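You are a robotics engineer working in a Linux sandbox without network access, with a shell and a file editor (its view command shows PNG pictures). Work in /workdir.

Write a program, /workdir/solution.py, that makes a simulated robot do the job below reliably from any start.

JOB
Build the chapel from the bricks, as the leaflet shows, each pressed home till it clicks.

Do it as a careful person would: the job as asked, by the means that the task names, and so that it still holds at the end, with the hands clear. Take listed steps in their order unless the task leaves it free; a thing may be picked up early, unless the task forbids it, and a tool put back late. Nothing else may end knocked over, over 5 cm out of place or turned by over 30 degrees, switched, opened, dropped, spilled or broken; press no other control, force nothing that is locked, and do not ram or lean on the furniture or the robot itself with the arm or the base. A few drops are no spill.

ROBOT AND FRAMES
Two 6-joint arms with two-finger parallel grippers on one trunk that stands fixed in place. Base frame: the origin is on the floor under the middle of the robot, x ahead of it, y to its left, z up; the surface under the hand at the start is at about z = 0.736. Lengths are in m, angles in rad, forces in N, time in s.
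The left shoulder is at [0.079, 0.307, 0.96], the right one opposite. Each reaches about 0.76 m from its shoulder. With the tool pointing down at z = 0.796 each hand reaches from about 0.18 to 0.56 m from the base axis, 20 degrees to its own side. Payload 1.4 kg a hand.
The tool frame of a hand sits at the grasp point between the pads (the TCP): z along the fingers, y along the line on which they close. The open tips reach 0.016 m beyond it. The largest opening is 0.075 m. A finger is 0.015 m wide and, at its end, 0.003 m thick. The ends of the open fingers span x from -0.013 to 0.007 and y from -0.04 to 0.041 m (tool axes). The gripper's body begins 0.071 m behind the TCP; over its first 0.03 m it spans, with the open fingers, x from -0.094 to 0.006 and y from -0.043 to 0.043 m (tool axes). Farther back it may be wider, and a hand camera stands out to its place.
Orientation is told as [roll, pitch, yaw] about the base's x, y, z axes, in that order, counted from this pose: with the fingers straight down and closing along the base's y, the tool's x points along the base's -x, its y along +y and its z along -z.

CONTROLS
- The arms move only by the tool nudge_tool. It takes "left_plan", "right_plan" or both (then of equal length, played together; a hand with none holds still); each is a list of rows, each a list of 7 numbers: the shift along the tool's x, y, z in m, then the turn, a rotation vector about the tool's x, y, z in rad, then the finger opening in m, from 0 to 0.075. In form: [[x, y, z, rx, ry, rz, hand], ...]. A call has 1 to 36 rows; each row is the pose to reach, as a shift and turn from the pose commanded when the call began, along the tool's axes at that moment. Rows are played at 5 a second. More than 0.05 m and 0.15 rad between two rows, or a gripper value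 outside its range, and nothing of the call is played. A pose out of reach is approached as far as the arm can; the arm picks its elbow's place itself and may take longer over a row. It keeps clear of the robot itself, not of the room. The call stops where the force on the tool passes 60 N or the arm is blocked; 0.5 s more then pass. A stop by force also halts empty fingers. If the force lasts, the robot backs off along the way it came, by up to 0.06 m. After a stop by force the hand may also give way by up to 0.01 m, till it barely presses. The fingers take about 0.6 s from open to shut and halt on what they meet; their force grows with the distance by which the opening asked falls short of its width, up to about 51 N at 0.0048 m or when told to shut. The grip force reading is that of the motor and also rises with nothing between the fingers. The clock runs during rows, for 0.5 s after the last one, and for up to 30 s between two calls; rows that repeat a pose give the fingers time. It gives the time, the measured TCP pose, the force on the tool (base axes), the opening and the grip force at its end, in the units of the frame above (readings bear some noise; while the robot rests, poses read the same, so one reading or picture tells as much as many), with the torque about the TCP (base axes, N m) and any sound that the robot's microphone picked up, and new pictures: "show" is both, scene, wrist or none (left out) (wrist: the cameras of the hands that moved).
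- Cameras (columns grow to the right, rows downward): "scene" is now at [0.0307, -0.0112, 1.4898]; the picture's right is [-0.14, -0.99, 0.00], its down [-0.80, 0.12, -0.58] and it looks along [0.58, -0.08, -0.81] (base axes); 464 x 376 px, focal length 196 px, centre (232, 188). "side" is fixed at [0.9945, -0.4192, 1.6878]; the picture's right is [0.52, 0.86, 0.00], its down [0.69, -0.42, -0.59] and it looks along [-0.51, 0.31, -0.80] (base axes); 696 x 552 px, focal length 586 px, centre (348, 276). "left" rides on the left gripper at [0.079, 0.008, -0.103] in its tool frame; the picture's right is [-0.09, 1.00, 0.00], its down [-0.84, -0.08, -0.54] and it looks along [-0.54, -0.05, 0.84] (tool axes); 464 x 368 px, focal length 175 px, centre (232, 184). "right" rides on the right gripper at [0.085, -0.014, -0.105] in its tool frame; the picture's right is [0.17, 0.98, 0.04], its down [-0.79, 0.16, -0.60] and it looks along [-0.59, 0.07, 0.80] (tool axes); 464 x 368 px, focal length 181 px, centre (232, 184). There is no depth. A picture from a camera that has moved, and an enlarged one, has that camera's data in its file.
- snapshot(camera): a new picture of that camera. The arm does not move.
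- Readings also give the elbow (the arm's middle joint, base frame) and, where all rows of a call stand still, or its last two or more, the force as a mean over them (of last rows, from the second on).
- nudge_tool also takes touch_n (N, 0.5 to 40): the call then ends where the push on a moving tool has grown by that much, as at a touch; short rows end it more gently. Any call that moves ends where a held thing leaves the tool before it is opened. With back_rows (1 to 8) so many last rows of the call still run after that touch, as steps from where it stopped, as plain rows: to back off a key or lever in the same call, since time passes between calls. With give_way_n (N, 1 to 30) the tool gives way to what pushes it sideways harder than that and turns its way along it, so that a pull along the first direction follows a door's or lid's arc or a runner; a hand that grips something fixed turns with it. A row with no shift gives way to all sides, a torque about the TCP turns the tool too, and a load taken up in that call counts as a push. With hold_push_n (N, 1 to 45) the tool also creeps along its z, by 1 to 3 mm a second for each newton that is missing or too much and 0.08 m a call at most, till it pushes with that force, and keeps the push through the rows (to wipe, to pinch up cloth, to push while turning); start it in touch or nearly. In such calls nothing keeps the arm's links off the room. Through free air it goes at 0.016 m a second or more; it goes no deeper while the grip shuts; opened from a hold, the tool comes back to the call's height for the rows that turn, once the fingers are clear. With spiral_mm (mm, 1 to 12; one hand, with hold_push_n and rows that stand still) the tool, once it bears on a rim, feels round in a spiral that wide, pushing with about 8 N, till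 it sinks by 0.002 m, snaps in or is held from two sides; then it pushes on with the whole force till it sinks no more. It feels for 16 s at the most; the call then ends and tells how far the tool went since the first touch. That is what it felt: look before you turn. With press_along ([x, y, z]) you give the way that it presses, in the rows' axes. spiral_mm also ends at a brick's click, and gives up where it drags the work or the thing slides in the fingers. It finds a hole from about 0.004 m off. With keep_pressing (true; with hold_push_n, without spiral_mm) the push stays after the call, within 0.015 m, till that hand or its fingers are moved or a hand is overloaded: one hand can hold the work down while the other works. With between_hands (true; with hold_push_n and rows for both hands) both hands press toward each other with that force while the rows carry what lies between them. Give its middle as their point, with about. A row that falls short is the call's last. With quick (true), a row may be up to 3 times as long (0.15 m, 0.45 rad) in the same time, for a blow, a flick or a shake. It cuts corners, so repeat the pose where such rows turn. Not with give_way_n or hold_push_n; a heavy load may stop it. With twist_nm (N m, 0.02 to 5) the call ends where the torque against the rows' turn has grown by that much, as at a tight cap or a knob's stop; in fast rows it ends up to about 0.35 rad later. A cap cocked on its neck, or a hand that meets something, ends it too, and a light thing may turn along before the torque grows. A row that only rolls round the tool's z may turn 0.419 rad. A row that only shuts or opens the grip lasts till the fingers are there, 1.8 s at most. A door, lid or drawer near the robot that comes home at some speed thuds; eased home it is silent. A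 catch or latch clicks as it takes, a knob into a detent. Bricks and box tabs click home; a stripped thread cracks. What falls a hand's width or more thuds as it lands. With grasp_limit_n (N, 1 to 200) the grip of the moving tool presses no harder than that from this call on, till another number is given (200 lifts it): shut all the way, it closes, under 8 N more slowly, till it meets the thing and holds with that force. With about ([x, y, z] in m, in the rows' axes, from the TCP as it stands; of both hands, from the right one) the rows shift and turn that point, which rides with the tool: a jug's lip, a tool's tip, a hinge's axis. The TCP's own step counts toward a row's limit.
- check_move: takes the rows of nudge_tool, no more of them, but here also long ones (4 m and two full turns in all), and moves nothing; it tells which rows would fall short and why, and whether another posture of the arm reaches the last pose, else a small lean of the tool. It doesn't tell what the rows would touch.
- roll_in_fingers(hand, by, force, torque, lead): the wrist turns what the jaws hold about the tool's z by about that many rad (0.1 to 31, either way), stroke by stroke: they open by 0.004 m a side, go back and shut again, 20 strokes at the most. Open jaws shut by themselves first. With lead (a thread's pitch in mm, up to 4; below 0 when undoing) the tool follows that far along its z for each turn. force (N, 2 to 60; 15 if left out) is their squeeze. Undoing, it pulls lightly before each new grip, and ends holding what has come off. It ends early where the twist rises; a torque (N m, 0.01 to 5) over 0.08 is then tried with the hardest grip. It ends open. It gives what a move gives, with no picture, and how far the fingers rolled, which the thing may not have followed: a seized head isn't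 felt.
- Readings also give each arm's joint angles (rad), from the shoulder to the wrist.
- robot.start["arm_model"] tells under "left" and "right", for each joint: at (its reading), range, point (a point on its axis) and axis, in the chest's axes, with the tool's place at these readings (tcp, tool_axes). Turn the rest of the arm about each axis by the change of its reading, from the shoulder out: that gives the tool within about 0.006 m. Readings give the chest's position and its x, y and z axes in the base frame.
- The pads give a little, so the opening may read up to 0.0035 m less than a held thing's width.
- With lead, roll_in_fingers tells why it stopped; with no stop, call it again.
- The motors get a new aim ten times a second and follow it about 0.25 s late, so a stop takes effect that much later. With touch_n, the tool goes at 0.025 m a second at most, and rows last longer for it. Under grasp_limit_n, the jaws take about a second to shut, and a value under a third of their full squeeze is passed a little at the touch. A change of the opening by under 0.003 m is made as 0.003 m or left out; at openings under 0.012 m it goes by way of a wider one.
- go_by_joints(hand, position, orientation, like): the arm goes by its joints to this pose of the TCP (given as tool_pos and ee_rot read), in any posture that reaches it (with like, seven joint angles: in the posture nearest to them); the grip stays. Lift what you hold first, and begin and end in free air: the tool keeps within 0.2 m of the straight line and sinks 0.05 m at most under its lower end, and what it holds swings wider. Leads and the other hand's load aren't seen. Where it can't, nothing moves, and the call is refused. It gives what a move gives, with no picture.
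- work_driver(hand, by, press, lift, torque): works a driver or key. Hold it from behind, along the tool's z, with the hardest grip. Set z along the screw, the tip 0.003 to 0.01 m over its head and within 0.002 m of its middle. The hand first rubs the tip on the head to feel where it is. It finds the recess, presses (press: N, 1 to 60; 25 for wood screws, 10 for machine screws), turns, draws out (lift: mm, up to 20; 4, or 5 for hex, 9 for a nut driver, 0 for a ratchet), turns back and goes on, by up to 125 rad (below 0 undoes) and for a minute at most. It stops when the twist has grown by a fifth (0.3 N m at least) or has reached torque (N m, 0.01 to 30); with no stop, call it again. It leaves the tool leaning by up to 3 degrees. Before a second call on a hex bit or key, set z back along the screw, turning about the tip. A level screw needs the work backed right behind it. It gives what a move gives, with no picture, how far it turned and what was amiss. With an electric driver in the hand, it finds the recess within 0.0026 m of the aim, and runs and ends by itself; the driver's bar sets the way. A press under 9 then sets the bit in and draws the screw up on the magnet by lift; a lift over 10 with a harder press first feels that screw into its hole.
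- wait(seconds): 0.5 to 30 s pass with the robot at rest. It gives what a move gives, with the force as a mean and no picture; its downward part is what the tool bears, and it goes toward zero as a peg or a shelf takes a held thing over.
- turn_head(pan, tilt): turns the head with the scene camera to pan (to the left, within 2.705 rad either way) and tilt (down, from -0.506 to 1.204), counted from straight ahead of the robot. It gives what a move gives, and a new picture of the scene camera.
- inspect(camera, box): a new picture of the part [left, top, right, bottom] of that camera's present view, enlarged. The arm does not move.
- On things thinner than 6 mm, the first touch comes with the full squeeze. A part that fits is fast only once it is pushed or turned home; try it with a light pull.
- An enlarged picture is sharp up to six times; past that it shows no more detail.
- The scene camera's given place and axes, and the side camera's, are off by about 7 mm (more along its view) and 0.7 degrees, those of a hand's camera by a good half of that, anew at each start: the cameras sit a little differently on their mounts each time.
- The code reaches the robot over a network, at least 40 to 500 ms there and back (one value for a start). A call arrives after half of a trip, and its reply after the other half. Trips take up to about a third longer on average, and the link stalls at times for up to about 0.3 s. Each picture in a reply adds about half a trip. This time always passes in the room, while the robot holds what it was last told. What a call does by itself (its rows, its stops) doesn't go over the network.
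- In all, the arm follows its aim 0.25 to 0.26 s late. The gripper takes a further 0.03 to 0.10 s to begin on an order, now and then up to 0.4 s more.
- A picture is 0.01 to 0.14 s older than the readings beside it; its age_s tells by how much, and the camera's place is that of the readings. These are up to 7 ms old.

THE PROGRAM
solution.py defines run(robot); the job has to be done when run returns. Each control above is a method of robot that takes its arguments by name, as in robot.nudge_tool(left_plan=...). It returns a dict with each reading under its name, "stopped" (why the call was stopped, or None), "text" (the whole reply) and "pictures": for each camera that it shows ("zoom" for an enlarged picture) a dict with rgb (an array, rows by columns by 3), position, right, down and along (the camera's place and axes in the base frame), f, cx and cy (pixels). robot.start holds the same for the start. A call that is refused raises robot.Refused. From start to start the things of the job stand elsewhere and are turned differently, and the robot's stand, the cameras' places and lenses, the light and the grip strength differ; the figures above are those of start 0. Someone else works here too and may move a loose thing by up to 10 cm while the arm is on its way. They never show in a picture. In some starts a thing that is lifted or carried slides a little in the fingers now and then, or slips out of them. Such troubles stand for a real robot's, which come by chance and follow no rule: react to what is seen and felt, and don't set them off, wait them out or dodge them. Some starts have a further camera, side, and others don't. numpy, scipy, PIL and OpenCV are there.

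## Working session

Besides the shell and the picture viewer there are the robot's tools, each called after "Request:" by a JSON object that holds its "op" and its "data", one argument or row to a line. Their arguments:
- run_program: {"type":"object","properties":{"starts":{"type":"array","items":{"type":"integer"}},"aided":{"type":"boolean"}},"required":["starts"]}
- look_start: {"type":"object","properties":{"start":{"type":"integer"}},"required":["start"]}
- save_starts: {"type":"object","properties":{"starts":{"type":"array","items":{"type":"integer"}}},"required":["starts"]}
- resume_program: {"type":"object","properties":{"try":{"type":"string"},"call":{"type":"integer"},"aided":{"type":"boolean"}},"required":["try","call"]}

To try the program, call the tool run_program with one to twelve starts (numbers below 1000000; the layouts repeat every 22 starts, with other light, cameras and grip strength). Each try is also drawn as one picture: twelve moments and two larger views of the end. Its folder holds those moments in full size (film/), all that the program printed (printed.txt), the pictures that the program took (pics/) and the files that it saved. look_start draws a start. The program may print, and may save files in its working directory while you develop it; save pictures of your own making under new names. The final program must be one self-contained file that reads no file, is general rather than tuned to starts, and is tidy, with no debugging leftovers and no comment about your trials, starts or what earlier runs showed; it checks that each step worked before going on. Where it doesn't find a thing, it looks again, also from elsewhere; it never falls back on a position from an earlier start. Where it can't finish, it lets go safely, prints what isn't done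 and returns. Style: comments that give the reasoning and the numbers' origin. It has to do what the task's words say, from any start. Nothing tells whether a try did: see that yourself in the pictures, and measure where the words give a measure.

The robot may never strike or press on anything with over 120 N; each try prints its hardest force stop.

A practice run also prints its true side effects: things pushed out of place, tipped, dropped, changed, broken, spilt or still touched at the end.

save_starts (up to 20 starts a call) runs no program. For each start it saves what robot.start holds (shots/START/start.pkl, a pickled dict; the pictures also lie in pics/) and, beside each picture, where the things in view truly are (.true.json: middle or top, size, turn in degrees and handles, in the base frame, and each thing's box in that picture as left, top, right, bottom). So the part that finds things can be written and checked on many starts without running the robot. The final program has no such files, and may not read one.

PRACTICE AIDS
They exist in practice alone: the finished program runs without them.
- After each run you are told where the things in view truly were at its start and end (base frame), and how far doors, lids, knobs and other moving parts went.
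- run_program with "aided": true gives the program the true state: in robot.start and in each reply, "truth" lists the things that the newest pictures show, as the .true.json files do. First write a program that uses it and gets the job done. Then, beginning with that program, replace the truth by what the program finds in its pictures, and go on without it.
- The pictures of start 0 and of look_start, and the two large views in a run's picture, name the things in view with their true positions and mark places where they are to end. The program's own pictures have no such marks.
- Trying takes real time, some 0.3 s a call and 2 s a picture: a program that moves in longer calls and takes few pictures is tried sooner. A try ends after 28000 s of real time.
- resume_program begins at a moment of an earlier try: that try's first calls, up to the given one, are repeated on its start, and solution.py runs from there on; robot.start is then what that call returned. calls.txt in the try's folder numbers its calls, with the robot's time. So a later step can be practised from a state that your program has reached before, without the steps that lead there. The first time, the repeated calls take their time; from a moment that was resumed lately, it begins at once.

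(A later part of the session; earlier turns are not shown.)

```bash
cd /workdir; cat src/f_hand.py src/g_fit.py
```

```text
# ---------------------------------------------------------------- taking and setting down

class Mishap(Exception):
    """Something is not as planned. The builder then looks at the table again and plans anew."""


class Hand(Arm):
    """An arm with what it holds, and its moves about the room."""

    def __init__(self, robot, name, room):
        super().__init__(robot, name)
        self.room = room
        self.piece = self.grasp = None
        self.held = None   # the held piece's pose in the camera's frame
        # Out to the side, where the arm hides nothing from the head and is out of the other one's way.
        self.home = flat(0.12, self.side * 0.57, 1.0, self.side * 1.35) @ pose(turn=FINGERS_DOWN)

    def parts_of(self, piece):
        return chapel_parts(self.room.built) if piece is self.room.plate else [(piece.shape, np.eye(4))]

    def check(self):
        """Raises if the last call ended early or the fingers have lost their piece."""
        if self.piece and self.width < self.grasp.width - 0.007:
            lost, self.piece = self.piece, None
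            raise Mishap(f'the {lost.name} slipped out of the {self.name} hand')
        if self.reply['stopped']:
            raise Mishap(f'the {self.name} arm stopped: {self.reply["stopped"]}')

    def travel(self, goal, opening=None):
        hand = hand_balls(self, max(self.width, opening or 0))
        if self.piece:
            hand = np.vstack([hand, carried(self.mount @ self.held, underside(self.piece.shape))])
        route = find_route(self, goal, hand, self.room.boxes([self.piece]))
        if route is None:
            raise Mishap(f'the {self.name} arm finds no clear way')
        self.follow(route, opening)
        self.check()

    def park(self):
        if norm(self.tool[:3, 3] - self.home[:3, 3]) > 0.07:
            self.travel(self.home)

    def rise(self, by=LOOK_HEIGHT):
        tool = shifted(self.tool, UP * by)
        self.glide(next((up for up in (drawn_in(self, tool, by) for by in np.arange(0, 0.05, 0.005)) if self.reaches(up, 0.002)), tool))

    def get_bearings(self):
        """Learns the arm's errors from two looks at the base plate, with the hand well above the table."""
        plate, parts = self.room.plate.frame, chapel_parts(self.room.built)
        outward = self.outward(plate[:3, 3])
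        for swing in (0, -0.5 * self.side):
            heading = np.arctan2(outward[1], outward[0]) + swing
            tools = (hand_pose(plate[:3, 3] + UP * 0.13 - outward * back, heading, lean)
                     for back in (0.06, 0.03, 0, 0.1, 0.14, 0.18, 0.22, 0.26, 0.3, 0.34) for lean in (UPRIGHT, 0))
            tool = next((tool for tool in tools if self.radius(tool[:3, 3]) < 0.46 and fits(self, tool, WIDEST, self.room.boxes(), 0.02)), None)
            if tool is None:
                continue
            self.travel(tool, WIDEST)
            self.wait()
            if not self.knows_fingers:
                self.knows_fingers = self.find_own_fingers()
            view = self.look(plate[:3, 3], 0.09 + 0.12 * norm(plate[:3, 3] - self.camera[:3, 3]))
            seen, quality = locate_widely(view, parts, inverse(self.camera) @ plate, self.blinds())
            log('bearings', self.name, self.knows_fingers, quality, six(inverse(plate) @ self.camera @ seen)); shot(view, 'cal', (parts, seen, self.blinds()))  #D
            if quality > 0.7:
                self.learn(seen, plate, (0.004, 0.004, 0.002, 0.006, 0.006, 0.01))
        if not (self.sightings and self.knows_fingers):
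            raise Mishap(f'the {self.name} camera does not make out the base plate and the fingers')

    def sight(self, piece, radius, learn=False):
        """Finds a piece on the table within radius of where it is thought to be."""
        view = self.look(apply(piece.frame, piece.shape.middle), piece.shape.radius + radius + 0.012)
        wide = dict(turns=(-0.1, 0, 0.1), lifts=(-0.006, 0, 0.006)) if radius > 0.008 else {}
        finder = locate_on_studs if piece is self.room.plate else locate
        seen, quality = finder(view, self.parts_of(piece), inverse(self.camera) @ piece.frame, radius,
                               (0.008, 0.008, 0.008, 0.04, 0.04, 0.1), blinds=self.blinds(), **wide)
        log('  sight', piece.name, quality, six(inverse(piece.frame) @ self.camera @ seen)); shot(view, 'sight', (self.parts_of(piece), seen, self.blinds()), bad=quality < .75)  #D
        if quality < 0.6 or tilt_of(self.camera @ seen) > 0.15:
            raise Mishap(f'the {piece.name} is not where it was seen')
        if learn and piece.surveyed:
            self.learn(seen, piece.frame, (0.004, 0.004, 0.002, 0.015, 0.015, 0.04))
        piece.frame, piece.surveyed = levelled(self.camera @ seen), False
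        return seen

    def see_held(self, view=None, blinds=()):
        """Measures how the piece sits in the fingers now; it may have slid."""
        view = view or self.look(apply(self.camera @ self.held, self.piece.shape.middle), self.piece.shape.radius + 0.015)
        parts, blinds = self.parts_of(self.piece), self.blinds() + list(blinds)
        held, quality = locate(view, parts, self.held, 0.002, (0.003,) * 3 + (0.05,) * 3, blinds=blinds, keep=1)
        for tip in (0, -0.15, 0.15, -0.3, 0.3):
            if quality < 0.75:   # a sliding piece mostly turns about the line between the pads
                turned = inverse(self.mount) @ pose(TIP / 2, (0, tip, 0)) @ pose(-TIP / 2) @ self.mount @ self.held
                other = locate(view, parts, turned, 0.008, (0.005,) * 3 + (0.1,) * 3, turns=(-0.06, 0, 0.06), blinds=blinds)
                held, quality = max((held, quality), other, key=lambda result: result[1])
        self.qh = quality  #D
        if norm(held[:3, 3] - self.held[:3, 3]) > .001 or quality < .7: log('  held', quality, six(inverse(self.held) @ held)); shot(view, 'held', (parts, held, blinds), bad=quality < .7)  #D
        if quality < 0.55:
            raise Mishap(f'the {self.piece.name} is not seen in the fingers')
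        self.held = held

    def take(self, piece, grasp):
        """Picks a piece up. False if a close look shows that it has to be held some other way."""
        log('take', self.name, piece.name, piece.frame[:2, 3] * 1000, 'lean', np.degrees(grasp.lean), 't', self.reply['t'])  #D
        self.travel(shifted(piece.frame @ grasp.hand, UP * LOOK_HEIGHT), grasp.opening)
        self.sight(piece, 0.02, learn=True)
        if not can_take(self, piece.frame, grasp, self.room.boxes([piece])):
            return False
        trim, (low, high) = np.zeros(3), (-0.0012, 0.0015) if piece.shape.height < BRICK else (-0.002, 0.0035)
        for _ in range(6):
            self.ease_onto(shifted(piece.frame @ grasp.hand, trim), UP * 0.02)
            self.check()
            seen = self.sight(piece, 0.008)
            miss = self.tool[:3, 3] - (piece.frame @ grasp.hand)[:3, 3]
            trim -= 0.25 * miss
            across = miss @ self.tool[:3, 1]
            along = norm((miss - across * self.tool[:3, 1])[:2])
            log('  miss', along * 1000, across * 1000, miss[2] * 1000)  #D
            if along < 0.003 and abs(across) < 0.4 * (grasp.opening - grasp.width) / 2 + 0.001 and low < miss[2] < high:
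                break
        else:
            raise Mishap(f'the {self.name} hand does not settle on the {piece.name}')
        self.grip(0, 3)
        self.piece, self.grasp = piece, grasp
        # Shutting brings the piece to the middle between the pads.
        self.held = shifted(seen, self.mount[1, :3] * across)
        log('  width', self.width * 1000)  #D
        self.check()
        self.rise()
        self.check()
        self.see_held()
        log('  hold', self.qh, six(inverse(grasp.hand @ self.mount @ self.held)))  #D
        return True

    def bringing(self, frame):
        """The tool's pose that brings the held piece to frame."""
        return frame @ inverse(self.mount @ self.held)

    def release(self, opening):
        self.piece = None
        self.play([self.joints] * 3, opening)
        self.rise()
        self.check()

    def clutter(self, frame):
        """The length of sharp edges, but for those of known things, where the held piece is to come down."""
        shape, back = self.piece.shape, inverse(self.camera)
        view = self.look(frame[:3, 3], shape.radius + 0.02)
        scale = view.f / apply(back, frame[:3, 3])[2]
        spot = grown(silhouette(view, shape, back @ frame), round(0.004 * scale))
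        known = [(shape, self.held)] + [part[:2] for part in self.blinds()]
        for piece in [self.room.plate] + self.room.loose:
            known += [(part, back @ piece.frame @ slot) for part, slot in self.parts_of(piece) if piece is not self.piece]
        hidden = np.zeros(spot.shape, np.uint8)
        for solid, own in known:
            silhouette(view, solid, own, hidden)
        steep = np.hypot(*view.slopes(0.8)).max(axis=2) > 0.25
        shot(view, 'spot', ([(shape, np.eye(4))], back @ frame, [(s, o, 0) for s, o in known]))  #D
        return (steep & spot & ~grown(hidden, round(0.006 * scale))).sum() / 3 / scale   # such an edge is 3 pixels wide

    def set_down(self, frame):
        piece = self.piece
        log('set down', piece.name, frame[:2, 3] * 1000)  #D
        self.travel(self.bringing(shifted(frame, UP * LOOK_HEIGHT)))
        self.see_held()
        clutter = self.clutter(frame)
        log('  clutter', clutter * 1000)  #D
        if clutter > 0.03:
            raise Mishap(f'something lies where the {piece.name} was to be set down')
        # Aiming 4 mm low makes sure that the piece stands before it is let go; the soft arm then presses with some 2 N.
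        self.glide(self.bringing(shifted(frame, -UP * 0.004)))
        self.check()
        piece.frame = levelled(self.camera @ self.held)
        self.release(self.grasp.opening)
        self.sight(piece, 0.01)


# ---------------------------------------------------------------- fitting a piece on its studs

class Fitting:
    """Sets the held piece on the studs of its place and presses it home.

    The studs only take a piece that is within a third of a millimetre, the arm lands it within
    about one, and a piece that is slid over the studs drags the light base plate along. So the
    piece is set down lightly, measured, lifted and set down anew, till it sinks onto the studs.
    """

    TRIES = 60
    TRY_FORCE = 8        # sinks a piece that has found its studs by half their height or more
    LIFT = 0.01          # between tries; the piece then stays below the top of a neighbour
    SPREAD = (0.005, 0.005, 0.005, 0.03, 0.03, 0.05)
    PITCH_JOINTS = np.array([0, 1, 1, 1, 0, 0], bool)

    def __init__(self, hand, slot):
        self.hand, self.room, self.slot, self.shape = hand, hand.room, slot, hand.piece.shape
        self.place = self.room.plate.frame @ slot
        self.parts = [(shape, inverse(slot) @ frame) for shape, frame in chapel_parts(self.room.built)]
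        self.beside = [(shape, frame) for shape, frame in self.parts[1:] if abs(frame[2, 3]) < 0.001]
        # The side on which the piece will touch a neighbour, in the place's axes.
        self.toward = np.zeros(3)
        for way in ((1, 0, 0), (-1, 0, 0), (0, 1, 0), (0, -1, 0)):
            nudged = footprint(self.shape, pose(np.multiply(way, 0.002)))
            if any(overlap(nudged, footprint(*part)) > 1e-5 for part in self.beside):
                self.toward += way
        self.offset = None   # the piece's pose, as seen from its place
        self.slant = None    # the line of sight to the piece, per unit of descent
        self.clicks = hand.clicks

    def measure(self, wide=False, pressed=False):
        """Measures the piece and the chapel in one picture, so that the camera's errors cancel.

        Pressed, the links bend by more than the readings tell, but the piece stays where it was on the studs.
        """
        hand = self.hand
        view = hand.look((apply(hand.camera @ hand.held, self.shape.middle) + self.place[:3, 3]) / 2, 0.1 if wide else 0.047)
        guess = hand.held @ inverse(self.offset) if pressed else inverse(hand.camera) @ self.place
        if not wide:
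            hand.see_held(view, [(shape, guess @ frame, 0.001) for shape, frame in self.beside])
        blinds = hand.blinds() + [(self.shape, hand.held, 0.001)]
        seen, quality = locate(view, self.parts, guess, 0.005, self.SPREAD, lifts=(0, 0.003) if pressed else (0,), blinds=blinds, keep=2)
        if wide or quality < 0.7:
            seen, quality = locate_on_studs(view, self.parts, guess, 0.014, self.SPREAD, blinds,
                                            turns=(-0.1, -0.05, 0, 0.05, 0.1), lifts=(-0.005, 0, 0.005))
        self.note = f'q {hand.qh:.2f} {quality:.2f} moved {six(inverse(guess) @ seen)[[0, 1, 5]]}'  #D
        shot(view, 'fit', (hand.parts_of(hand.piece), hand.held, hand.blinds()), (self.parts, seen, blinds))  #D
        if quality < 0.6:
            raise Mishap('the chapel is not where it was seen')
        self.place, self.offset = hand.camera @ seen, inverse(seen) @ hand.held
        self.slant = apply(hand.held, self.shape.middle) @ seen[:3, :3]
        self.slant /= -self.slant[2]
        self.room.plate.frame = levelled(self.place) @ inverse(self.slot)
        return seen

    def hover(self):
        """Brings the piece over its place, 5 mm off from a neighbour. False if the chapel is not there any more."""
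        hand, expected = self.hand, levelled(self.place)
        hand.travel(hand.bringing(expected @ pose(UP * HOVER_HEIGHT - 0.005 * self.toward)))
        hand.see_held()
        seen = self.measure(wide=True)
        log('  hover', six(self.offset), self.note, 'tilt', np.degrees(turn_of(self.place @ inverse(levelled(self.place))))[:2])  #D
        if norm(self.place[:3, 3] - expected[:3, 3]) > 0.02:
            raise Mishap('the base plate has been moved')
        expected[2, 3] = TABLE + self.slot[2, 3]
        hand.learn(seen, expected, (0.008, 0.008, 0.002, 0.008, 0.008, 0.05))
        self.place = hand.camera @ seen

    def rates(self):
        """How the piece shifts and turns, in its place's axes, per joint."""
        hand = self.hand
        axes = chain(hand.side, hand.joints + hand.error[:6])[1]
        rates = jacobian(axes, (hand.camera @ hand.held)[:3, 3] - hand.error[6:])
        return np.vstack([self.place[:3, :3].T @ rates[:3], self.place[:3, :3].T @ rates[3:]])

    def correction(self, miss, joints):
        """The turns of these joints that best undo a miss, and what is left of it, in what the studs allow."""
        allowed = np.array([0.00025, 0.00025, 0.00025, 0.02, 0.02, 0.0004 / self.shape.radius])
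        rates = self.rates() * joints / allowed[:, None]
        turns = np.linalg.lstsq(rates, -miss / allowed, rcond=None)[0]
        return turns, norm(rates @ turns + miss / allowed)

    def pushing(self, joints, force):
        """Aims that press the piece straight down with force. The big joints' friction is added."""
        lead = self.hand.pushing(-force * self.place[:3, 2], self.place[:3, 3], joints)
        return joints + lead + self.hand.lag(np.sign(lead)) * (0, 1, 1, 0, 0, 0)

    def peck(self, landing, moving, height):
        """Lifts the piece and sets it down at the joint angles landing.

        Joints that are not in moving keep their aims in the middle of their play, so friction holds them.
        The others take a run-up, always the same way, which leads toward the neighbour if there is one.
        """
        hand = self.hand
        tool, toward = hand.tool_at(landing), self.place[:3, :3] @ self.toward
        outward = flat(0, 0, 0, landing[0] + hand.error[0])[:3, 0]
        back = height * self.place[:3, 2] - 0.003 * outward * (outward @ toward)
        drop = (landing - hand.joints_for(shifted(tool, back))) * self.PITCH_JOINTS
        sideways = moving & ~self.PITCH_JOINTS
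        run = np.where(self.toward @ self.rates()[:3] < 0, -1, 1) * hand.RUN_UP * sideways
        drop_lag, run_lag = hand.lag(np.sign(drop)), hand.lag(np.sign(run))
        raised = landing - drop + hand.lag(-np.sign(drop))
        aims = [np.where(self.PITCH_JOINTS, raised, hand.joints)] * (1 if sideways.any() else 2)
        if sideways.any():
            aims += [raised - run + hand.lag(-np.sign(run))] * 2 + [raised - run * share + run_lag for share in (0.6, 0.3)]
        aims += [landing - drop * share + drop_lag - run * rest + run_lag
                 for share, rest in ((1, 0.1), (0.75, 0), (0.5, 0), (0.25, 0))]
        # Aiming 3 mm too deep keeps all joints running, and the path straight, till the piece touches.
        aims += [landing + drop * share * 0.003 / height + drop_lag for share in (0, 1)]
        aims += [aims[-1] + hand.pushing(-self.TRY_FORCE * self.place[:3, 2], self.place[:3, 3], landing)] * 2
        hand.play(aims)
        hand.check()

    def sinking(self):
        """How high the piece is if it is on its studs, and how far it then is to the side of them.

        A picture tells directions to 0.05 mm here but distances only to about 1 mm, so the measured
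        place is slid along the line of sight.
        """
        along = self.offset[:2, 3] @ self.slant[:2] / (self.slant[:2] @ self.slant[:2])
        place = self.offset[:3, 3] - along * self.slant
        return place[2], norm(place[:2])

    def is_home(self):
        height, aside = self.sinking()
        return abs(height) < 0.0007 and aside < 0.0008 and abs(self.offset[2, 3]) < 0.002

    def press(self):
        """Presses harder and harder till it clicks, as long as the piece is seen to be on its studs."""
        hand, pressed = self.hand, self.TRY_FORCE
        for force in (14, 23, 34, PRESS_LIMIT):
            hand.play([self.pushing(hand.joints, newtons) for newtons in ((pressed + force) / 2, force, force)])
            pressed = force
            self.measure(pressed=True)
            log('  press', force, six(self.offset, 2), np.array(self.sinking()) * 1000, self.note, hand.reply[hand.name + '_wrist_force'], hand.clicks - self.clicks, hand.reply['stopped'])  #D
            trace(kind='press', step=self.room.built, arm=hand.name, force=force, offset=self.offset, slant=self.slant, clicks=hand.clicks - self.clicks)  #D
            if hand.reply['stopped'] or self.offset[2, 3] > 0.0025 or self.is_home() and hand.clicks > self.clicks:
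                break
        hand.play([self.pushing(hand.joints, pressed * share) for share in (0.6, 0.3, 0.05)] + [hand.joints])
        self.measure(pressed=True)
        log('  relaxed', six(self.offset, 2), np.array(self.sinking()) * 1000, self.note)  #D
        return self.is_home()

    def run(self):
        hand = self.hand
        self.hover()
        trim, counts, rests = np.zeros(6), np.zeros(6), [STUD_HEIGHT - 0.0004]
        miss = np.concatenate([self.offset[:3, 3] - UP * STUD_HEIGHT, turn_of(self.offset)])
        for attempt in range(self.TRIES):
            high = miss[2] > 0.005
            if high:   # down past the neighbour first, well clear of it
                moving = np.ones(6, bool)
                self.peck(hand.joints_for(hand.bringing(self.place @ pose(UP * STUD_HEIGHT - 0.004 * self.toward))), moving, 0.027)
            else:
                for joints in ((1, 2, 3), (0, 1, 2, 3), (0, 1, 2, 3, 5), range(6)):
                    moving = np.isin(np.arange(6), joints)
                    turns, left = self.correction(miss, moving)
                    if left < 1:
                        break
                self.peck(hand.joints + turns + trim * moving, moving, self.LIFT)
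            self.measure()
            height = self.offset[2, 3] - np.median(rests)   # over the studs' tops
            trace(kind='peck', step=self.room.built, arm=hand.name, n=attempt, moving=moving, offset=self.offset, slant=self.slant, out=self.place[:3, :3].T @ hand.outward(self.place[:3, 3]), toward=self.toward, high=high, trim=self.rates() @ (trim * moving), height=height, joints=hand.joints, radius=hand.radius(self.place[:3, 3]))  #D
            log('  peck', attempt, ''.join(str(k + 1) for k in np.flatnonzero(moving)).ljust(6), six(self.offset, 2), ((self.offset[:3, 3] + self.slant * (self.offset[2, 3] - STUD_HEIGHT))[:2] * 1000), self.note, hand.clicks - self.clicks)  #D
            if height < -0.0006 and self.sinking()[1] < 0.001 and self.press():
                return
            resting = abs(height) < 0.0012
            place = self.offset[:3, 3] + self.slant * ((self.offset[2, 3] if resting else np.median(rests)) - STUD_HEIGHT)
            miss = np.concatenate([place - UP * STUD_HEIGHT, turn_of(self.offset)])
            if resting:
                rests.append(self.offset[2, 3])
            if resting and not high:
                # What the landings miss by, on average, is a fault of the lags and is trimmed away.
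                counts += moving
                share = np.maximum(1 / (counts + 1.5), 0.2)
                trim += share * self.correction(miss * (1, 1, 0, moving[4], moving[4], moving[5]), moving)[0]
        raise Mishap(f'the {hand.piece.name} does not go onto its studs')
```

```bash
cd /workdir; cat src/h_build.py dev/debug.py dev/make.py dev/show.py dev/state.py dev/sv.py
```

```text
# ---------------------------------------------------------------- the job

class Builder:
    def __init__(self, robot):
        self.robot, self.room = robot, Room()
        self.hands = self.room.arms = [Hand(robot, name, self.room) for name in SIDES]
        self.head_error = None   # how far the head camera's picture of the room has to be raised
        self.site = None         # where the base plate is still to be carried
        self.settled = False     # whether it has got there

    def only(self, hand):
        """The hand, with the other one out of its way."""
        for other in self.hands:
            if other is not hand:
                other.park()
        return hand

    def overview(self):
        """Eight enlarged pictures from the head, joined into one with a focal length of 1000 pixels."""
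        whole = self.robot.turn_head(pan=0, tilt=0.95)['pictures']['scene']
        middle, scale = np.array([whole['cx'], whole['cy']] * 2), whole['f'] / 1000
        boxes = [middle + scale * np.array([u - 232, v - 188, u + 232, v + 188]) for v in (-55, 313) for u in (-684, -228, 228, 684)]
        return mosaic([self.robot.inspect(camera='scene', box=box.tolist())['pictures']['zoom'] for box in boxes])

    def survey(self):
        room = self.room
        self.only(None)
        picture = self.overview()
        camera, parts = View(picture).frame, chapel_parts(room.built)
        plate = Overview(picture, shifted(camera, UP * (self.head_error or 0)), TABLE).base_plate(parts)
        if plate is None:
            raise Mishap('the base plate is not in sight')
        if self.head_error is None:
            self.head_error = TABLE - plate[2, 3]
        room.plate = room.plate or Piece(BASE, 'green', None)
        room.plate.frame, room.plate.surveyed = flat(*plate[:2, 3], TABLE, yaw_of(plate)), True
        if room.built == 0 and room.plate.frame[1, 0] > 0:   # either long side may be the front; it is to face the robot
            room.plate.frame = room.plate.frame @ flat(0, 0, 0, np.pi)
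        known = [(shape, room.plate.frame @ slot) for shape, slot in parts]
        overview = Overview(picture, shifted(camera, UP * self.head_error), TABLE)
        room.outline, room.leaflet = overview.outline, overview.leaflet(known)
        stock = [step[:2] for step in CHAPEL[room.built:]] + list(SPARES)
        for hand in self.hands:
            if hand.piece and hand.piece is not room.plate:
                stock.remove((hand.piece.shape, hand.piece.colour))
        room.loose = sorted(named(overview.loose_pieces(known), stock), key=lambda piece: norm(piece.frame[:3, 3] - plate[:3, 3]))
        log('survey', len(room.loose), 'of', len(stock), 'plate', six(room.plate.frame), 'head', self.head_error * 1000); keep(picture, 'survey')  #D

    def get_bearings(self):
        """Surveys the table and fits both arms to that. It counts only if the base plate lay still meanwhile."""
        for hand in self.hands:
            hand.jump(hand.joints_for(hand.home))
        self.survey()
        for _ in range(4):
            before, troubles = self.room.plate.frame, []
            for hand in self.hands:
                hand.forget()
                try:
                    self.only(hand).get_bearings()
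                except Mishap as trouble:
                    troubles.append(trouble)
            self.survey()
            if not troubles and norm(before[:3, 3] - self.room.plate.frame[:3, 3]) < 0.005:
                return
        raise Mishap('the hands\' cameras do not agree with the head\'s')

    def carry(self, piece, hand, grasp, frame):
        if self.only(hand).take(piece, grasp):
            hand.set_down(frame)
            return True
        return False

    def settle_plate(self):
        """One move toward having the base plate where all of the chapel is within reach."""
        room = self.room
        self.site = room.choose_site() if self.site is None else self.site
        if self.site is None:
            raise Mishap('there is no room to build within reach')
        log('site', six(self.site))  #D
        if np.allclose(self.site, room.plate.frame):
            self.settled = True
            return
        for piece in room.in_the_way(self.site):
            plan = room.detour(piece, self.site)
            if plan is None:
                raise Mishap(f'the {piece.name} cannot be moved out of the way')
            self.carry(piece, *plan)
            return
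        plan = room.plate_carry(self.site)
        if plan is None:
            raise Mishap('the base plate cannot be taken')
        if self.carry(room.plate, *plan):
            self.site = None
            self.survey()
            self.settled = room.suits(room.plate.frame)

    def add_piece(self, piece):
        room = self.room
        ways = room.direct(piece.frame, CHAPEL[room.built], room.plate.frame, room.boxes([piece]))
        _, hand, grasp, slot = min(ways, key=lambda way: way[0])
        if self.only(hand).take(piece, grasp):
            Fitting(hand, slot).run()
            room.loose.remove(piece)
            room.built += 1
            hand.release(grasp.width + (0.003 if piece.shape is TILE else 0.014))
            print(f'{room.built} of {len(CHAPEL)}: the {piece.name} has clicked home')
            log('BUILT', room.built, piece.name, 't', hand.reply['t'], 'clicks', hand.clicks)  #D

    def next_move(self):
        room = self.room
        if not self.settled:
            return self.settle_plate()
        site, queue = room.plate.frame, room.queue()
        if queue[0] is None:
            raise Mishap(f'no {CHAPEL[room.built].colour} {CHAPEL[room.built].shape.name} is in sight')
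        # Pieces that lie awkwardly are fetched first, while the chapel is still low and no obstacle.
        for piece in queue:
            if piece and not room.is_handy(piece, site):
                plan = room.detour(piece, site)
                if plan:
                    return self.carry(piece, *plan)
                if piece is queue[0]:
                    raise Mishap(f'the {piece.name} is out of reach')
        return self.add_piece(queue[0])

    def recover(self):
        """After a mishap: lifts the hands clear, looks at the table and puts down what they hold."""
        for hand in self.hands:
            if hand.tool[2, 3] < hand.home[2, 3] - 0.03:
                hand.rise()
        self.survey()
        self.settled, self.site = self.settled and self.room.suits(self.room.plate.frame), None
        for hand in self.hands:
            if hand.piece:
                frame = self.room.spot_for(hand)
                if frame is None:
                    raise Mishap(f'there is no room to set down the {hand.piece.name}')
                self.only(hand).set_down(frame)
                self.survey()

    def build(self):
        self.get_bearings()
        mishaps, upset = 0, False
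        while self.room.built < len(CHAPEL):
            try:
                if upset:
                    self.recover()
                upset = False
                self.next_move()
            except Mishap as trouble:
                print(f'Looking again: {trouble}')
                log('MISHAP', trouble); dump(self)  #D
                mishaps, upset = mishaps + 1, True
                if mishaps > 5:
                    raise
        self.only(None)


def run(robot):
    builder = Builder(robot)
    try:
        builder.build()
    except Mishap as trouble:
        print('Stopped:', trouble)
        log('STOP', trouble); dump(builder)  #D
import pickle as _pk, time as _tm, os as _os
np.set_printoptions(precision=2, suppress=True, linewidth=200, floatmode='maxprec')
_N=[0]; _T0=_tm.time()
def six(F,d=1): return np.r_[F[:3,3]*1000,np.degrees(turn_of(F))].round(d)
def log(*a):
    with open('trace.txt','a') as f: f.write(f'[{_N[0]:03d}] '+' '.join(f'{x:.2f}' if isinstance(x,(float,np.floating)) else str(x) for x in a)+'\n')
def trace(**k):
    with open('trace.pkl','ab') as f: _pk.dump(k,f)
def keep(pic,tag):
    _N[0]+=1; _pk.dump(pic,open(f'k{_N[0]:03d}_{tag}.pkl','wb'))
def shot(view,tag,*items,bad=True):
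    _N[0]+=1
    _pk.dump(dict(f=view.f,centre=view.centre,frame=view.frame,png=cv2.imencode('.png',view.rgb)[1],items=[([(s.name,f) for s,f in p],F,[(getattr(s,'name',None) or (1 if s is FINGERS[1] else -1),o,m) for s,o,m in b]) for p,F,b in items]),open(f's{_N[0]:03d}_{tag}.pkl','wb'))
class _Tap:
    def __init__(s,r): s._r=r; s.start=r.start; s.Refused=r.Refused
    def __getattr__(s,n):
        f=getattr(s._r,n)
        def g(**k):
            try: r=f(**k)
            except s.Refused as e: log('REFUSED',n,e); raise
            x=' | '.join(l for l in r['text'].split('\n') if l and not l.startswith(('t:','left_','right_','chest','head ','right joints','left joints','heard: click')))
            if x and n not in('inspect','turn_head','snapshot'): log('    TEXT',n,x[:400])
            if r.get('truth'): _Tap.truth=r['truth']
            return r
        return g
_run=run
def run(robot):
    try: _run(_Tap(robot))
    except Exception:
        import traceback; log('CRASH',traceback.format_exc()); raise
    finally: log('END real',_tm.time()-_T0,'cpu',_tm.process_time())
def dump(b):
    r=b.room; P=lambda p: p and (p.shape.name,p.colour,p.frame)
    _pk.dump(dict(plate=r.plate and r.plate.frame,outline=r.outline,leaflet=r.leaflet,found=[P(p) for p in r.loose],built=r.built,site=b.site,
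        hands=[dict(joints=h.joints,error=h.error,mount=h.mount,width=h.width,held=h.held,grasp=h.grasp and tuple(h.grasp),piece=P(h.piece)) for h in b.hands]),open(f'd{_N[0]:03d}.pkl','wb'))
import glob,sys
src=''.join(open(f).read() for f in sorted(glob.glob('/workdir/src/*.py')))
if sys.argv[1:]==['final']:
    src=''.join(l for l in src.splitlines(True) if not l.rstrip().endswith('#D'))
else:
    src+='\n\n'+open('/workdir/dev/debug.py').read()+''.join(open(f).read() for f in sys.argv[1:])
compile(src,'solution.py','exec'); open('/workdir/solution.py','w').write(src); print(len(src.splitlines()),'lines')
import sys,glob; sys.path.insert(0,'/workdir/dev')
from lib import *
SHP={s.name:s for s in SMALL_SHAPES+(BASE,)}; SHP.update(FINGERS)
def load(run,n):
    d=pickle.load(open(glob.glob(f'/workdir/runs/{run}*/s{int(n):03d}_*.pkl')[0],'rb'))
    F=d['frame']; v=View(dict(rgb=cv2.imdecode(d['png'],1),f=d['f'],cx=d['centre'][0]+.5,cy=d['centre'][1]+.5,right=F[:3,0],down=F[:3,1],along=F[:3,2],position=F[:3,3]))
    return v,[([(SHP[s],f) for s,f in p],G,[(SHP[s],o,m) for s,o,m in b]) for p,G,b in d['items']]
def render(run,n,s=1.0,bare=False):
    v,items=load(run,n); img=cv2.resize(v.rgb,None,fx=s,fy=s,interpolation=cv2.INTER_CUBIC)
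    for k,(p,G,b) in enumerate(items if not bare else ()):
        back=inverse(G); rows=visible_edges(p,back[:3,3],.0012,[(so,back@o,m) for so,o,m in b]); draw(v,rows,G,img,s,((255,0,255),(255,255,0))[k%2])
    cv2.putText(img,f'{run} {n}',(4,16),0,.5,(255,0,0),1); return img
if __name__=='__main__':
    s=float(sys.argv[1]); ims=[]
    for a in sys.argv[2:]:
        run,ns=a.split(':'); ims+=[render(run,n.rstrip('b'),s,n.endswith('b')) for n in ns.split(',')]
    cols=max(1,int(1400//ims[0].shape[1])); ims+= [0*ims[0]]*(-len(ims)%cols if len(ims)>cols else 0)
    cv2.imwrite('/workdir/tmp/a.png',np.vstack([np.hstack(ims[i:i+cols]) for i in range(0,len(ims),cols)])[...,::-1])
import sys,glob; sys.path.insert(0,'/workdir/dev')
from lib import *
import lib
lib.log=print; lib.six=lambda F,d=1: np.r_[F[:3,3]*1000,np.degrees(turn_of(F))].round(d)
SHP={s.name:s for s in SMALL_SHAPES+(BASE,)}
class R: start=pickle.load(open('/workdir/shots/0/start.pkl','rb'))
def state(run,n=-1):
    d=pickle.load(open(sorted(glob.glob(f'/workdir/runs/{run}*/d[0-9][0-9][0-9]*.pkl'))[n],'rb'))
    b=Builder(R); r=b.room; r.outline=d['outline']; r.leaflet=d['leaflet']; r.built=d['built']; b.site=d['site']
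    r.plate=Piece(BASE,'green',d['plate']); r.loose=[Piece(SHP[s],c,f) for s,c,f in d['found']]
    for h,x in zip(b.hands,d['hands']):
        h.joints,h.error,h.mount,h.width,h.held=(x[k] for k in ('joints','error','mount','width','held'))
        h.grasp=x['grasp'] and Grasp(*x['grasp'])
        if x['piece']: h.piece=next((p for p in r.loose+[r.plate] if np.allclose(p.frame,x['piece'][2])),None) or Piece(SHP[x['piece'][0]],*x['piece'][1:])
    return b
import sys,glob; sys.path.insert(0,'/workdir/dev')
from lib import *
def survey_of(run,n,built=0):
    pic=pickle.load(open(glob.glob(f'/workdir/runs/{run}*/k{int(n):03d}_*.pkl')[0],'rb')); v=View(pic); parts=chapel_parts(built)
    B=Overview(pic,v.frame,.74).base_plate(parts); lift=UP*(.74-B[2,3]); B=levelled(shifted(B,lift)); ov=Overview(pic,shifted(v.frame,lift),.74)
    known=[(s,B@f) for s,f in parts]; ov.leaflet(known); found=ov.loose_pieces(known); return pic,v,ov,B,found
def picture(v,ov,found):
    img=v.rgb.copy(); img[(ov.things>0)&~grown(ov.things,-1)]=(255,0,255)
    for s in found:
        u,w=v.project(apply(inverse(ov.camera),s.frame[:3,3])).astype(int); cv2.putText(img,f'{s.shape.name[:8]} {s.quality:.2f}',(u+10,w+30),0,.5,(0,255,255),1)
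    return img
if __name__=='__main__':
    ims=[]
    for a in sys.argv[1:]:
        pic,v,ov,B,found=survey_of(*a.split(':')[:2],int((a.split(':')+[0])[2])); ims.append(picture(v,ov,found)[100:,200:-200])
        P=named(found,[s[:2] for s in CHAPEL]+list(SPARES)); print(len(found),len(P))
        for s in found:
            if not any(norm(p.frame[:2,3]-s.frame[:2,3])<.001 for p in P): print('unnamed',s.shape.name,s.quality,s.colour,s.frame[:2,3],[(c,round(colour_miss(s.colour,c),1)) for c in STOCK[s.shape]])
    cv2.imwrite('/workdir/tmp/a.png',np.vstack(ims)[...,::-1])
```

View /workdir/runs/022_start36/film.png

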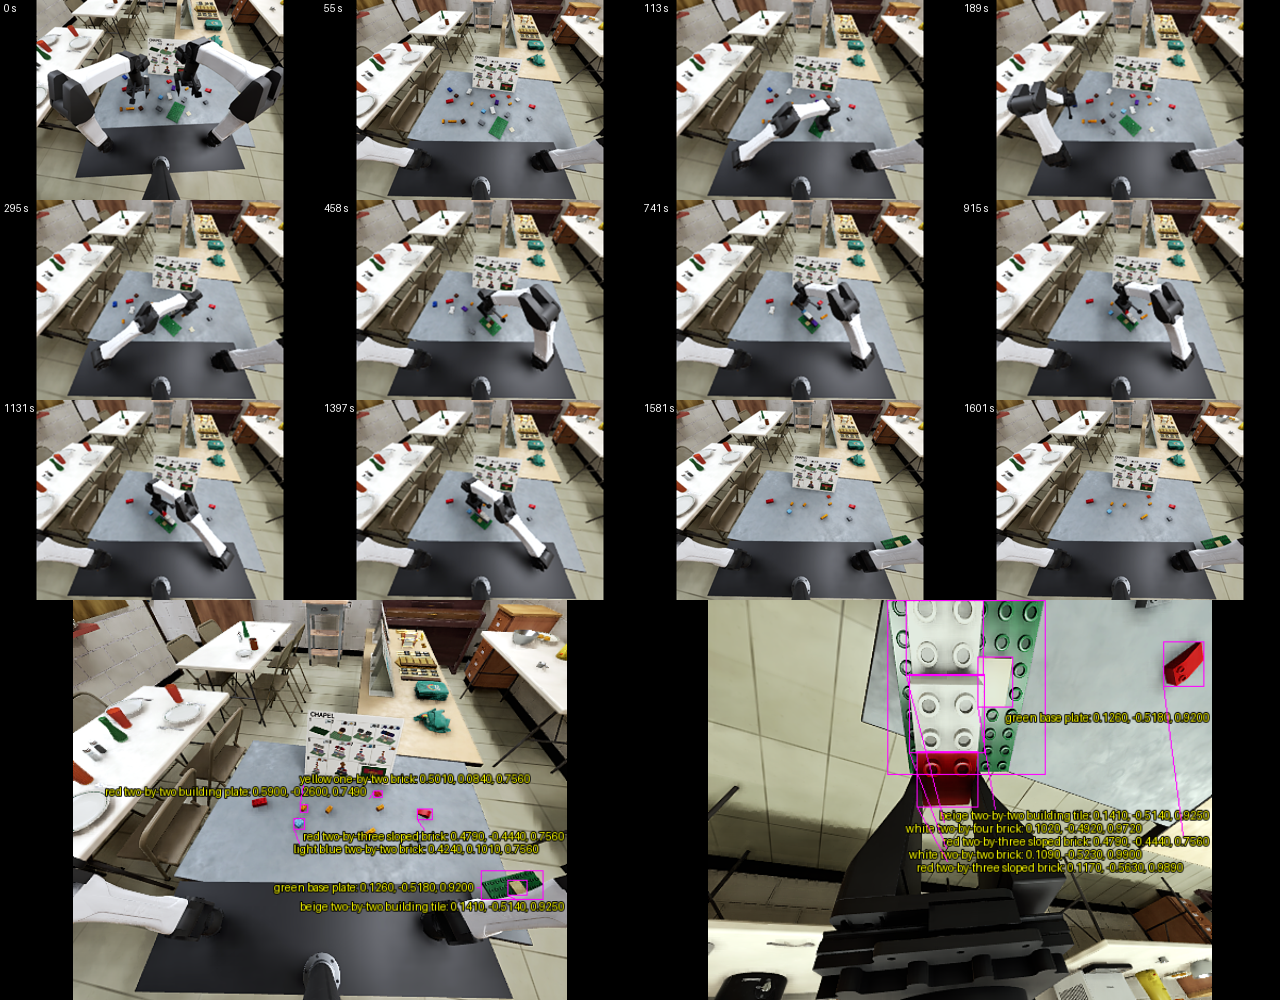

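```bash
cd /workdir; grep -E "BUILT|MISHAP|STOP|END|site|survey" runs/022_start36/trace.txt | cut -c1-170; echo; grep -E "BUILT|MISHAP|STOP|END|site|survey" runs/022_start32/trace.txt | cut -c1-170; echo; cat runs/022_start29/trace.txt | cut -c1-200
```

```text
[000] survey 20 of 20 plate [ 296.7 -145.2  740.     0.     0.   -32.4] head -15.51
[005] survey 20 of 20 plate [ 296.5 -145.1  740.     0.     0.   -32.4] head -15.51
[006] site [ 310.  -80.  740.   -0.   -0. -135.]
[011] site [ 310.  -80.  740.   -0.   -0. -135.]
[016] survey 20 of 20 plate [ 311.6  -78.7  740.    -0.    -0.  -136.1] head -15.51
[059] BUILT 1 beige 2x2 tile t 377.30 clicks 1
[073] BUILT 2 brown 2x2 brick t 430.40 clicks 2
[080] BUILT 3 grey 2x3 brick t 458.20 clicks 3
[087] BUILT 4 grey 2x3 brick t 499.40 clicks 1
[098] BUILT 5 brown 2x2 brick t 543.70 clicks 2
[112] BUILT 6 blue 2x3 brick t 606.20 clicks 3
[124] BUILT 7 purple 2x3 brick t 667.30 clicks 4
[139] BUILT 8 white 2x4 brick t 738.30 clicks 4
[150] BUILT 9 white 2x4 brick t 797.40 clicks 5
[167] BUILT 10 white 2x2 brick t 878.90 clicks 5
[523] MISHAP the red 2x3 sloped brick does not go onto its studs
[523] MISHAP the base plate is not in sight
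[523] MISHAP the base plate is not in sight
[523] MISHAP the base plate is not in sight
[523] MISHAP the base plate is not in sight
[523] MISHAP the base plate is not in sight
[523] STOP the base plate is not in sight
[523] END real 2832.26 cpu 112.74

[000] survey 20 of 20 plate [456.4 -42.4 740.    0.    0.  -84.7] head 2.77
[005] survey 20 of 20 plate [456.4 -42.4 740.    0.    0.  -84.7] head 2.77
[006] site [ 390.    0.  740.   -0.   -0. -135.]
[010] site [ 390.    0.  740.   -0.   -0. -135.]
[015] survey 20 of 20 plate [ 394.    -3.1  740.    -0.    -0.  -135.3] head 2.77
[064] BUILT 1 beige 2x2 tile t 377.20 clicks 1
[076] BUILT 2 brown 2x2 brick t 427.70 clicks 1
[105] BUILT 3 grey 2x3 brick t 514.50 clicks 2
[127] BUILT 4 grey 2x3 brick t 586.50 clicks 1
[151] BUILT 5 brown 2x2 brick t 659.90 clicks 2
[202] BUILT 6 blue 2x3 brick t 866.20 clicks 3
[202] MISHAP the purple 2x3 brick is out of reach
[202] survey 14 of 14 plate [ 555.7  183.8  740.    -0.    -0.  -101.8] head 2.77
[203] site [ 380.    0.  740.   -0.   -0. -135.]
[207] MISHAP the green base plate is not where it was seen
[207] survey 14 of 14 plate [ 584.2  183.7  740.    -0.    -0.  -106. ] head 2.77
[208] site [ 380.    0.  740.   -0.   -0. -135.]
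[212] MISHAP the green base plate is not where it was seen
[212] survey 14 of 14 plate [656.1 173.1 740.   -0.   -0.  -93.3] head 2.77
[213] site [ 380.    0.  740.   -0.   -0. -135.]
[220] MISHAP the left hand does not settle on the green base plate
[220] survey 14 of 14 plate [724.1 144.7 740.   -0.   -0.  -93.4] head 2.77
[221] MISHAP there is no room to build within reach
[221] survey 14 of 14 plate [724.1 144.7 740.   -0.   -0.  -93.4] head 2.77
[222] MISHAP there is no room to build within reach
[222] STOP there is no room to build within reach
[222] END real 1421.53 cpu 117.36

[000] survey 20 of 20 plate [ 510.3   91.9  740.    -0.    -0.  -106.8] head -12.52
[001] bearings left True 0.93 [ 7.5 -2.3 14.8  3.1 -0.5  0.1]
[002] bearings left True 0.90 [ 2.5 -0.2  2.5  0.2  0.1 -0.3]
[003] bearings right True 0.91 [ 18.8 -11.9  -2.8  -3.5  -2.7  -0.8]
[004] bearings right True 0.94 [ 1.4 -0.5 -1.1 -0.3 -0.3  0.3]
[005] STOP the right arm finds no clear way
[005] END real 45.69 cpu 11.28
```

```bash
cd /workdir; awk '/BUILT 5/,/BUILT 6/' runs/022_start32/trace.txt | cut -c1-190
```

```text
[151] BUILT 5 brown 2x2 brick t 659.90 clicks 2
[151] take left blue 2x3 brick [352.   278.74] lean 14.82 t 519.50
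[151]   sight blue 2x3 brick 0.91 [-4.3  3.8  0.7  0.5  0.5 -0.1]
[152]   sight blue 2x3 brick 0.89 [ 1.1  0.1 -0.1  0.3  0.7  0.5]
[153]   miss 1.48 0.16 -1.35
[153]   width 30.70
[153]   hold 0.85 [-1.5 -0.1 -1.7 -0.1 -1.  -0.7]
[154]   hover [-3.6 -4.1 35.2  0.2 -0.9 -0.9] q 0.94 0.95 moved [0.1 3.5 0. ] tilt [0.16 0.32]
[154]   held 0.94 [ 1.  -0.   0.7  0.1 -0.4 -0.2]
[156]   peck 0 123456 [-3.61 -0.97  4.4  -0.06 -0.2   0.05] [-3.95 -0.94] q 0.94 0.96 moved [-0.4 -0.9 -0.1] 0
[157]   peck 1 1234   [ 0.09 -0.03  2.98  0.1  -0.13 -0.18] [ 1.35 -0.16] q 0.94 0.97 moved [-0.5 -0.1 -0.3] 0
[158]   press 14 [ 0.19 -0.05  2.7   0.1  -0.17 -0.17] [2.53 0.03] q 0.93 0.96 moved [-0.  0.  0.] [1.3, -0.1, 17.4] 0 None
[159]   relaxed [ 0.21 -0.06  2.74  0.05 -0.2  -0.09] [2.55 0.04] q 0.94 0.97 moved [-0. -0. -0.]
[160]   peck 2 1234   [ 0.42 -0.12  2.83 -0.18 -0.28 -0.14] [ 1.85 -0.25] q 0.94 0.96 moved [-4.  -1.8  0.5] 0
[161]   press 14 [ 0.17 -0.1   2.67 -0.08 -0.18 -0.02] [2.51 0.09] q 0.94 0.96 moved [-0.  0. -0.] [2.0, -0.3, 14.7] 0 None
[162]   relaxed [ 0.19 -0.08  2.68 -0.17 -0.18 -0.12] [2.51 0.06] q 0.94 0.96 moved [-0. -0.  0.]
[163]   peck 3 1234   [ 0.27 -0.06  2.76  0.04 -0.18 -0.13] [ 1.78 -0.21] q 0.94 0.96 moved [-5.  -0.9  0.6] 0
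[164]   peck 4 1234   [ 0.2  -0.05  2.7   0.08 -0.17 -0.13] [ 1.78 -0.2 ] q 0.94 0.96 moved [-4.3 -0.3  0.5] 0
[165]   peck 5 1234   [ 0.4  -0.12  2.83 -0.12 -0.22 -0.04] [ 1.84 -0.25] q 0.94 0.96 moved [-4.8  0.1  0.6] 0
[166]   peck 6 1234   [ 0.34 -0.09  2.79  0.15 -0.15 -0.06] [ 1.83 -0.23] q 0.94 0.95 moved [-6.1  1.3  0.7] 0
[167]   peck 7 1234   [ 0.44 -0.22  2.84 -0.03 -0.12  0.07] [ 1.86 -0.35] q 0.94 0.95 moved [-6.1  0.8  0.7] 0
[168]   peck 8 1234   [ 0.15 -0.22  2.71  0.21  0.04  0.07] [ 1.72 -0.38] q 0.94 0.95 moved [-6.9  1.8  0.8] 0
[169]   peck 9 1234   [ 0.38 -0.19  2.79  0.16 -0.01  0.06] [ 1.87 -0.33] q 0.94 0.95 moved [-7.3  0.5  0.8] 0
[170]   peck 10 1234   [ 0.3  -0.24  2.73 -0.12 -0.02  0.15] [ 1.86 -0.38] q 0.93 0.95 moved [-6.9  0.9  0.8] 0
[171]   peck 11 1234   [ 0.45 -0.22  2.68  0.03 -0.03  0.18] [ 2.06 -0.38] q 0.93 0.95 moved [-6.7  0.7  0.7] 0
[172]   peck 12 1234   [ 0.55 -0.28  2.78 -0.04 -0.03  0.21] [ 2.05 -0.42] q 0.93 0.95 moved [-9.3  0.6  1.1] 0
[173]   peck 13 1234   [ 0.35 -0.23  2.66  0.08  0.13  0.11] [ 1.98 -0.38] q 0.93 0.94 moved [-9.1  0.4  1.1] 0
[174]   peck 14 1234   [ 0.46 -0.2   2.67  0.16  0.09  0.13] [ 2.08 -0.36] q 0.93 0.94 moved [-9.2  1.5  1.1] 0
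[175]   peck 15 1234   [ 0.35 -0.16  2.63  0.12  0.21  0.08] [ 2.02 -0.32] q 0.94 0.94 moved [-9.7 -0.   1.1] 0
[176]   peck 16 1234   [ 0.44 -0.14  2.65 -0.26  0.15  0.14] [ 2.09 -0.29] q 0.93 0.93 moved [-9.5  0.7  1. ] 0
[177]   peck 17 1234   [-15.84  -0.13   2.51   0.23   0.4    0.04] [-14.02  -0.3 ] q 0.92 0.75 moved [5.5 1.3 1.2] 0
[178]   peck 18 12346  [ 0.5  -0.14  2.6  -0.37  0.06  0.1 ] [ 2.21 -0.28] q 0.92 0.93 moved [-7.5 -0.   0.7] 0
[179]   peck 19 1234   [ 0.5  -0.13  2.49  0.07  0.21  0.03] [ 2.32 -0.29] q 0.93 0.93 moved [-8.7  1.2  1. ] 0
[180]   peck 20 1234   [ 0.37 -0.08  2.37 -0.21  0.22 -0.04] [ 2.33 -0.24] q 0.93 0.92 moved [-9.3  0.2  1. ] 0
[181]   peck 21 1234   [ 0.55 -0.13  2.47 -0.12  0.18 -0.01] [ 2.4  -0.29] q 0.93 0.92 moved [-9.3  1.   1. ] 0
[182]   peck 22 1234   [ 0.37 -0.17  2.35  0.04  0.3   0.06] [ 2.37 -0.35] q 0.93 0.93 moved [-10.    1.4   1.1] 0
[183]   peck 23 1234   [ 0.8  -0.17  2.53  0.05  0.11  0.03] [ 2.59 -0.33] q 0.93 0.93 moved [-10.6   0.2   1.2] 0
[184]   peck 24 1234   [-15.75  -0.14   2.21   0.08   0.42  -0.01] [-13.59  -0.34] q 0.93 0.74 moved [4.3 1.8 1.3] 0
[185]   peck 25 12346  [ 0.59 -0.18  2.34 -0.07  0.14  0.03] [ 2.6  -0.35] q 0.93 0.93 moved [-8.2  0.4  0.8] 0
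[186]   peck 26 1234   [ 0.83 -0.12  2.51  0.21  0.09 -0.01] [ 2.64 -0.28] q 0.92 0.93 moved [-8.7  1.9  1.1] 0
[187]   peck 27 1234   [-15.38  -0.16   2.37  -0.06   0.23   0.07] [-13.41  -0.34] q 0.93 0.75 moved [5.4 1.6 1.1] 0
[188]   peck 28 12346  [ 0.75 -0.14  2.4  -0.09  0.11 -0.02] [ 2.69 -0.3 ] q 0.93 0.92 moved [-7.   0.1  0.2] 0
[189]   peck 29 1234   [ 0.91 -0.11  2.43  0.29  0.05 -0.04] [ 2.81 -0.29] q 0.93 0.93 moved [-8.   2.1  0.9] 0
[190]   peck 30 1234   [ 0.99 -0.13  2.47  0.08  0.03 -0.01] [ 2.86 -0.29] q 0.92 0.93 moved [-8.2  0.6  0.9] 0
[191]   peck 31 1234   [ 0.85 -0.15  2.35 -0.23  0.08  0.04] [ 2.85 -0.32] q 0.92 0.92 moved [-8.2 -0.3  0.9] 0
[192]   peck 32 1234   [ 0.96 -0.07  2.4   0.13  0.05 -0.  ] [ 2.9  -0.24] q 0.93 0.93 moved [-7.7  1.5  0.8] 0
[193]   peck 33 1234   [ 0.89 -0.16  2.33 -0.19  0.1  -0.09] [ 2.91 -0.33] q 0.92 0.92 moved [-8.7  0.2  1. ] 0
[194]   peck 34 1234   [-15.23  -0.19   2.19  -0.16   0.22   0.01] [-13.04  -0.38] q 0.93 0.75 moved [ 4.9 -0.1  1.2] 0
[195]   peck 35 12346  [ 0.9  -0.15  2.24 -0.18  0.09 -0.08] [ 3.03 -0.33] q 0.93 0.92 moved [-8.5  0.   0.5] 0
[196]   peck 36 1234   [-15.23  -0.18   2.18  -0.29   0.25   0.03] [-13.02  -0.36] q 0.93 0.76 moved [6.6 1.  1.1] 0
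[197]   peck 37 12346  [ 1.02 -0.2   2.18 -0.49  0.14  0.11] [ 3.22 -0.37] q 0.92 0.93 moved [-6.8 -0.7  0.1] 0
[198]   peck 38 1234   [ 0.82 -0.2   2.   -0.3   0.22  0.1 ] [ 3.23 -0.4 ] q 0.92 0.93 moved [-5.9  0.4  0.7] 0
[199]   peck 39 1234   [ 3.46  0.41  5.37  1.36 -0.38 -0.05] [2.03 0.58] q 0.93 0.79 moved [-11.1   0.9   1.1] 0
[200]   peck 40 1234   [ 0.85 -0.19  1.14 -0.16  0.14  0.01] [ 4.25 -0.49] q 0.91 0.93 moved [-11.1   2.6   1.5] 1
[201]   press 14 [ 0.46 -0.18  0.74 -0.48  0.29  0.13] [0.33 0.14] q 0.91 0.92 moved [ 0.1  0.  -0.1] [2.1, 0.1, 17.4] 1 None
[201]     crept 1.89
[202]   relaxed [ 0.47 -0.14  0.76 -0.58  0.27  0.03] [0.34 0.1 ] q 0.92 0.92 moved [-0.  -0.   0.1]
[202] BUILT 6 blue 2x3 brick t 866.20 clicks 3
```

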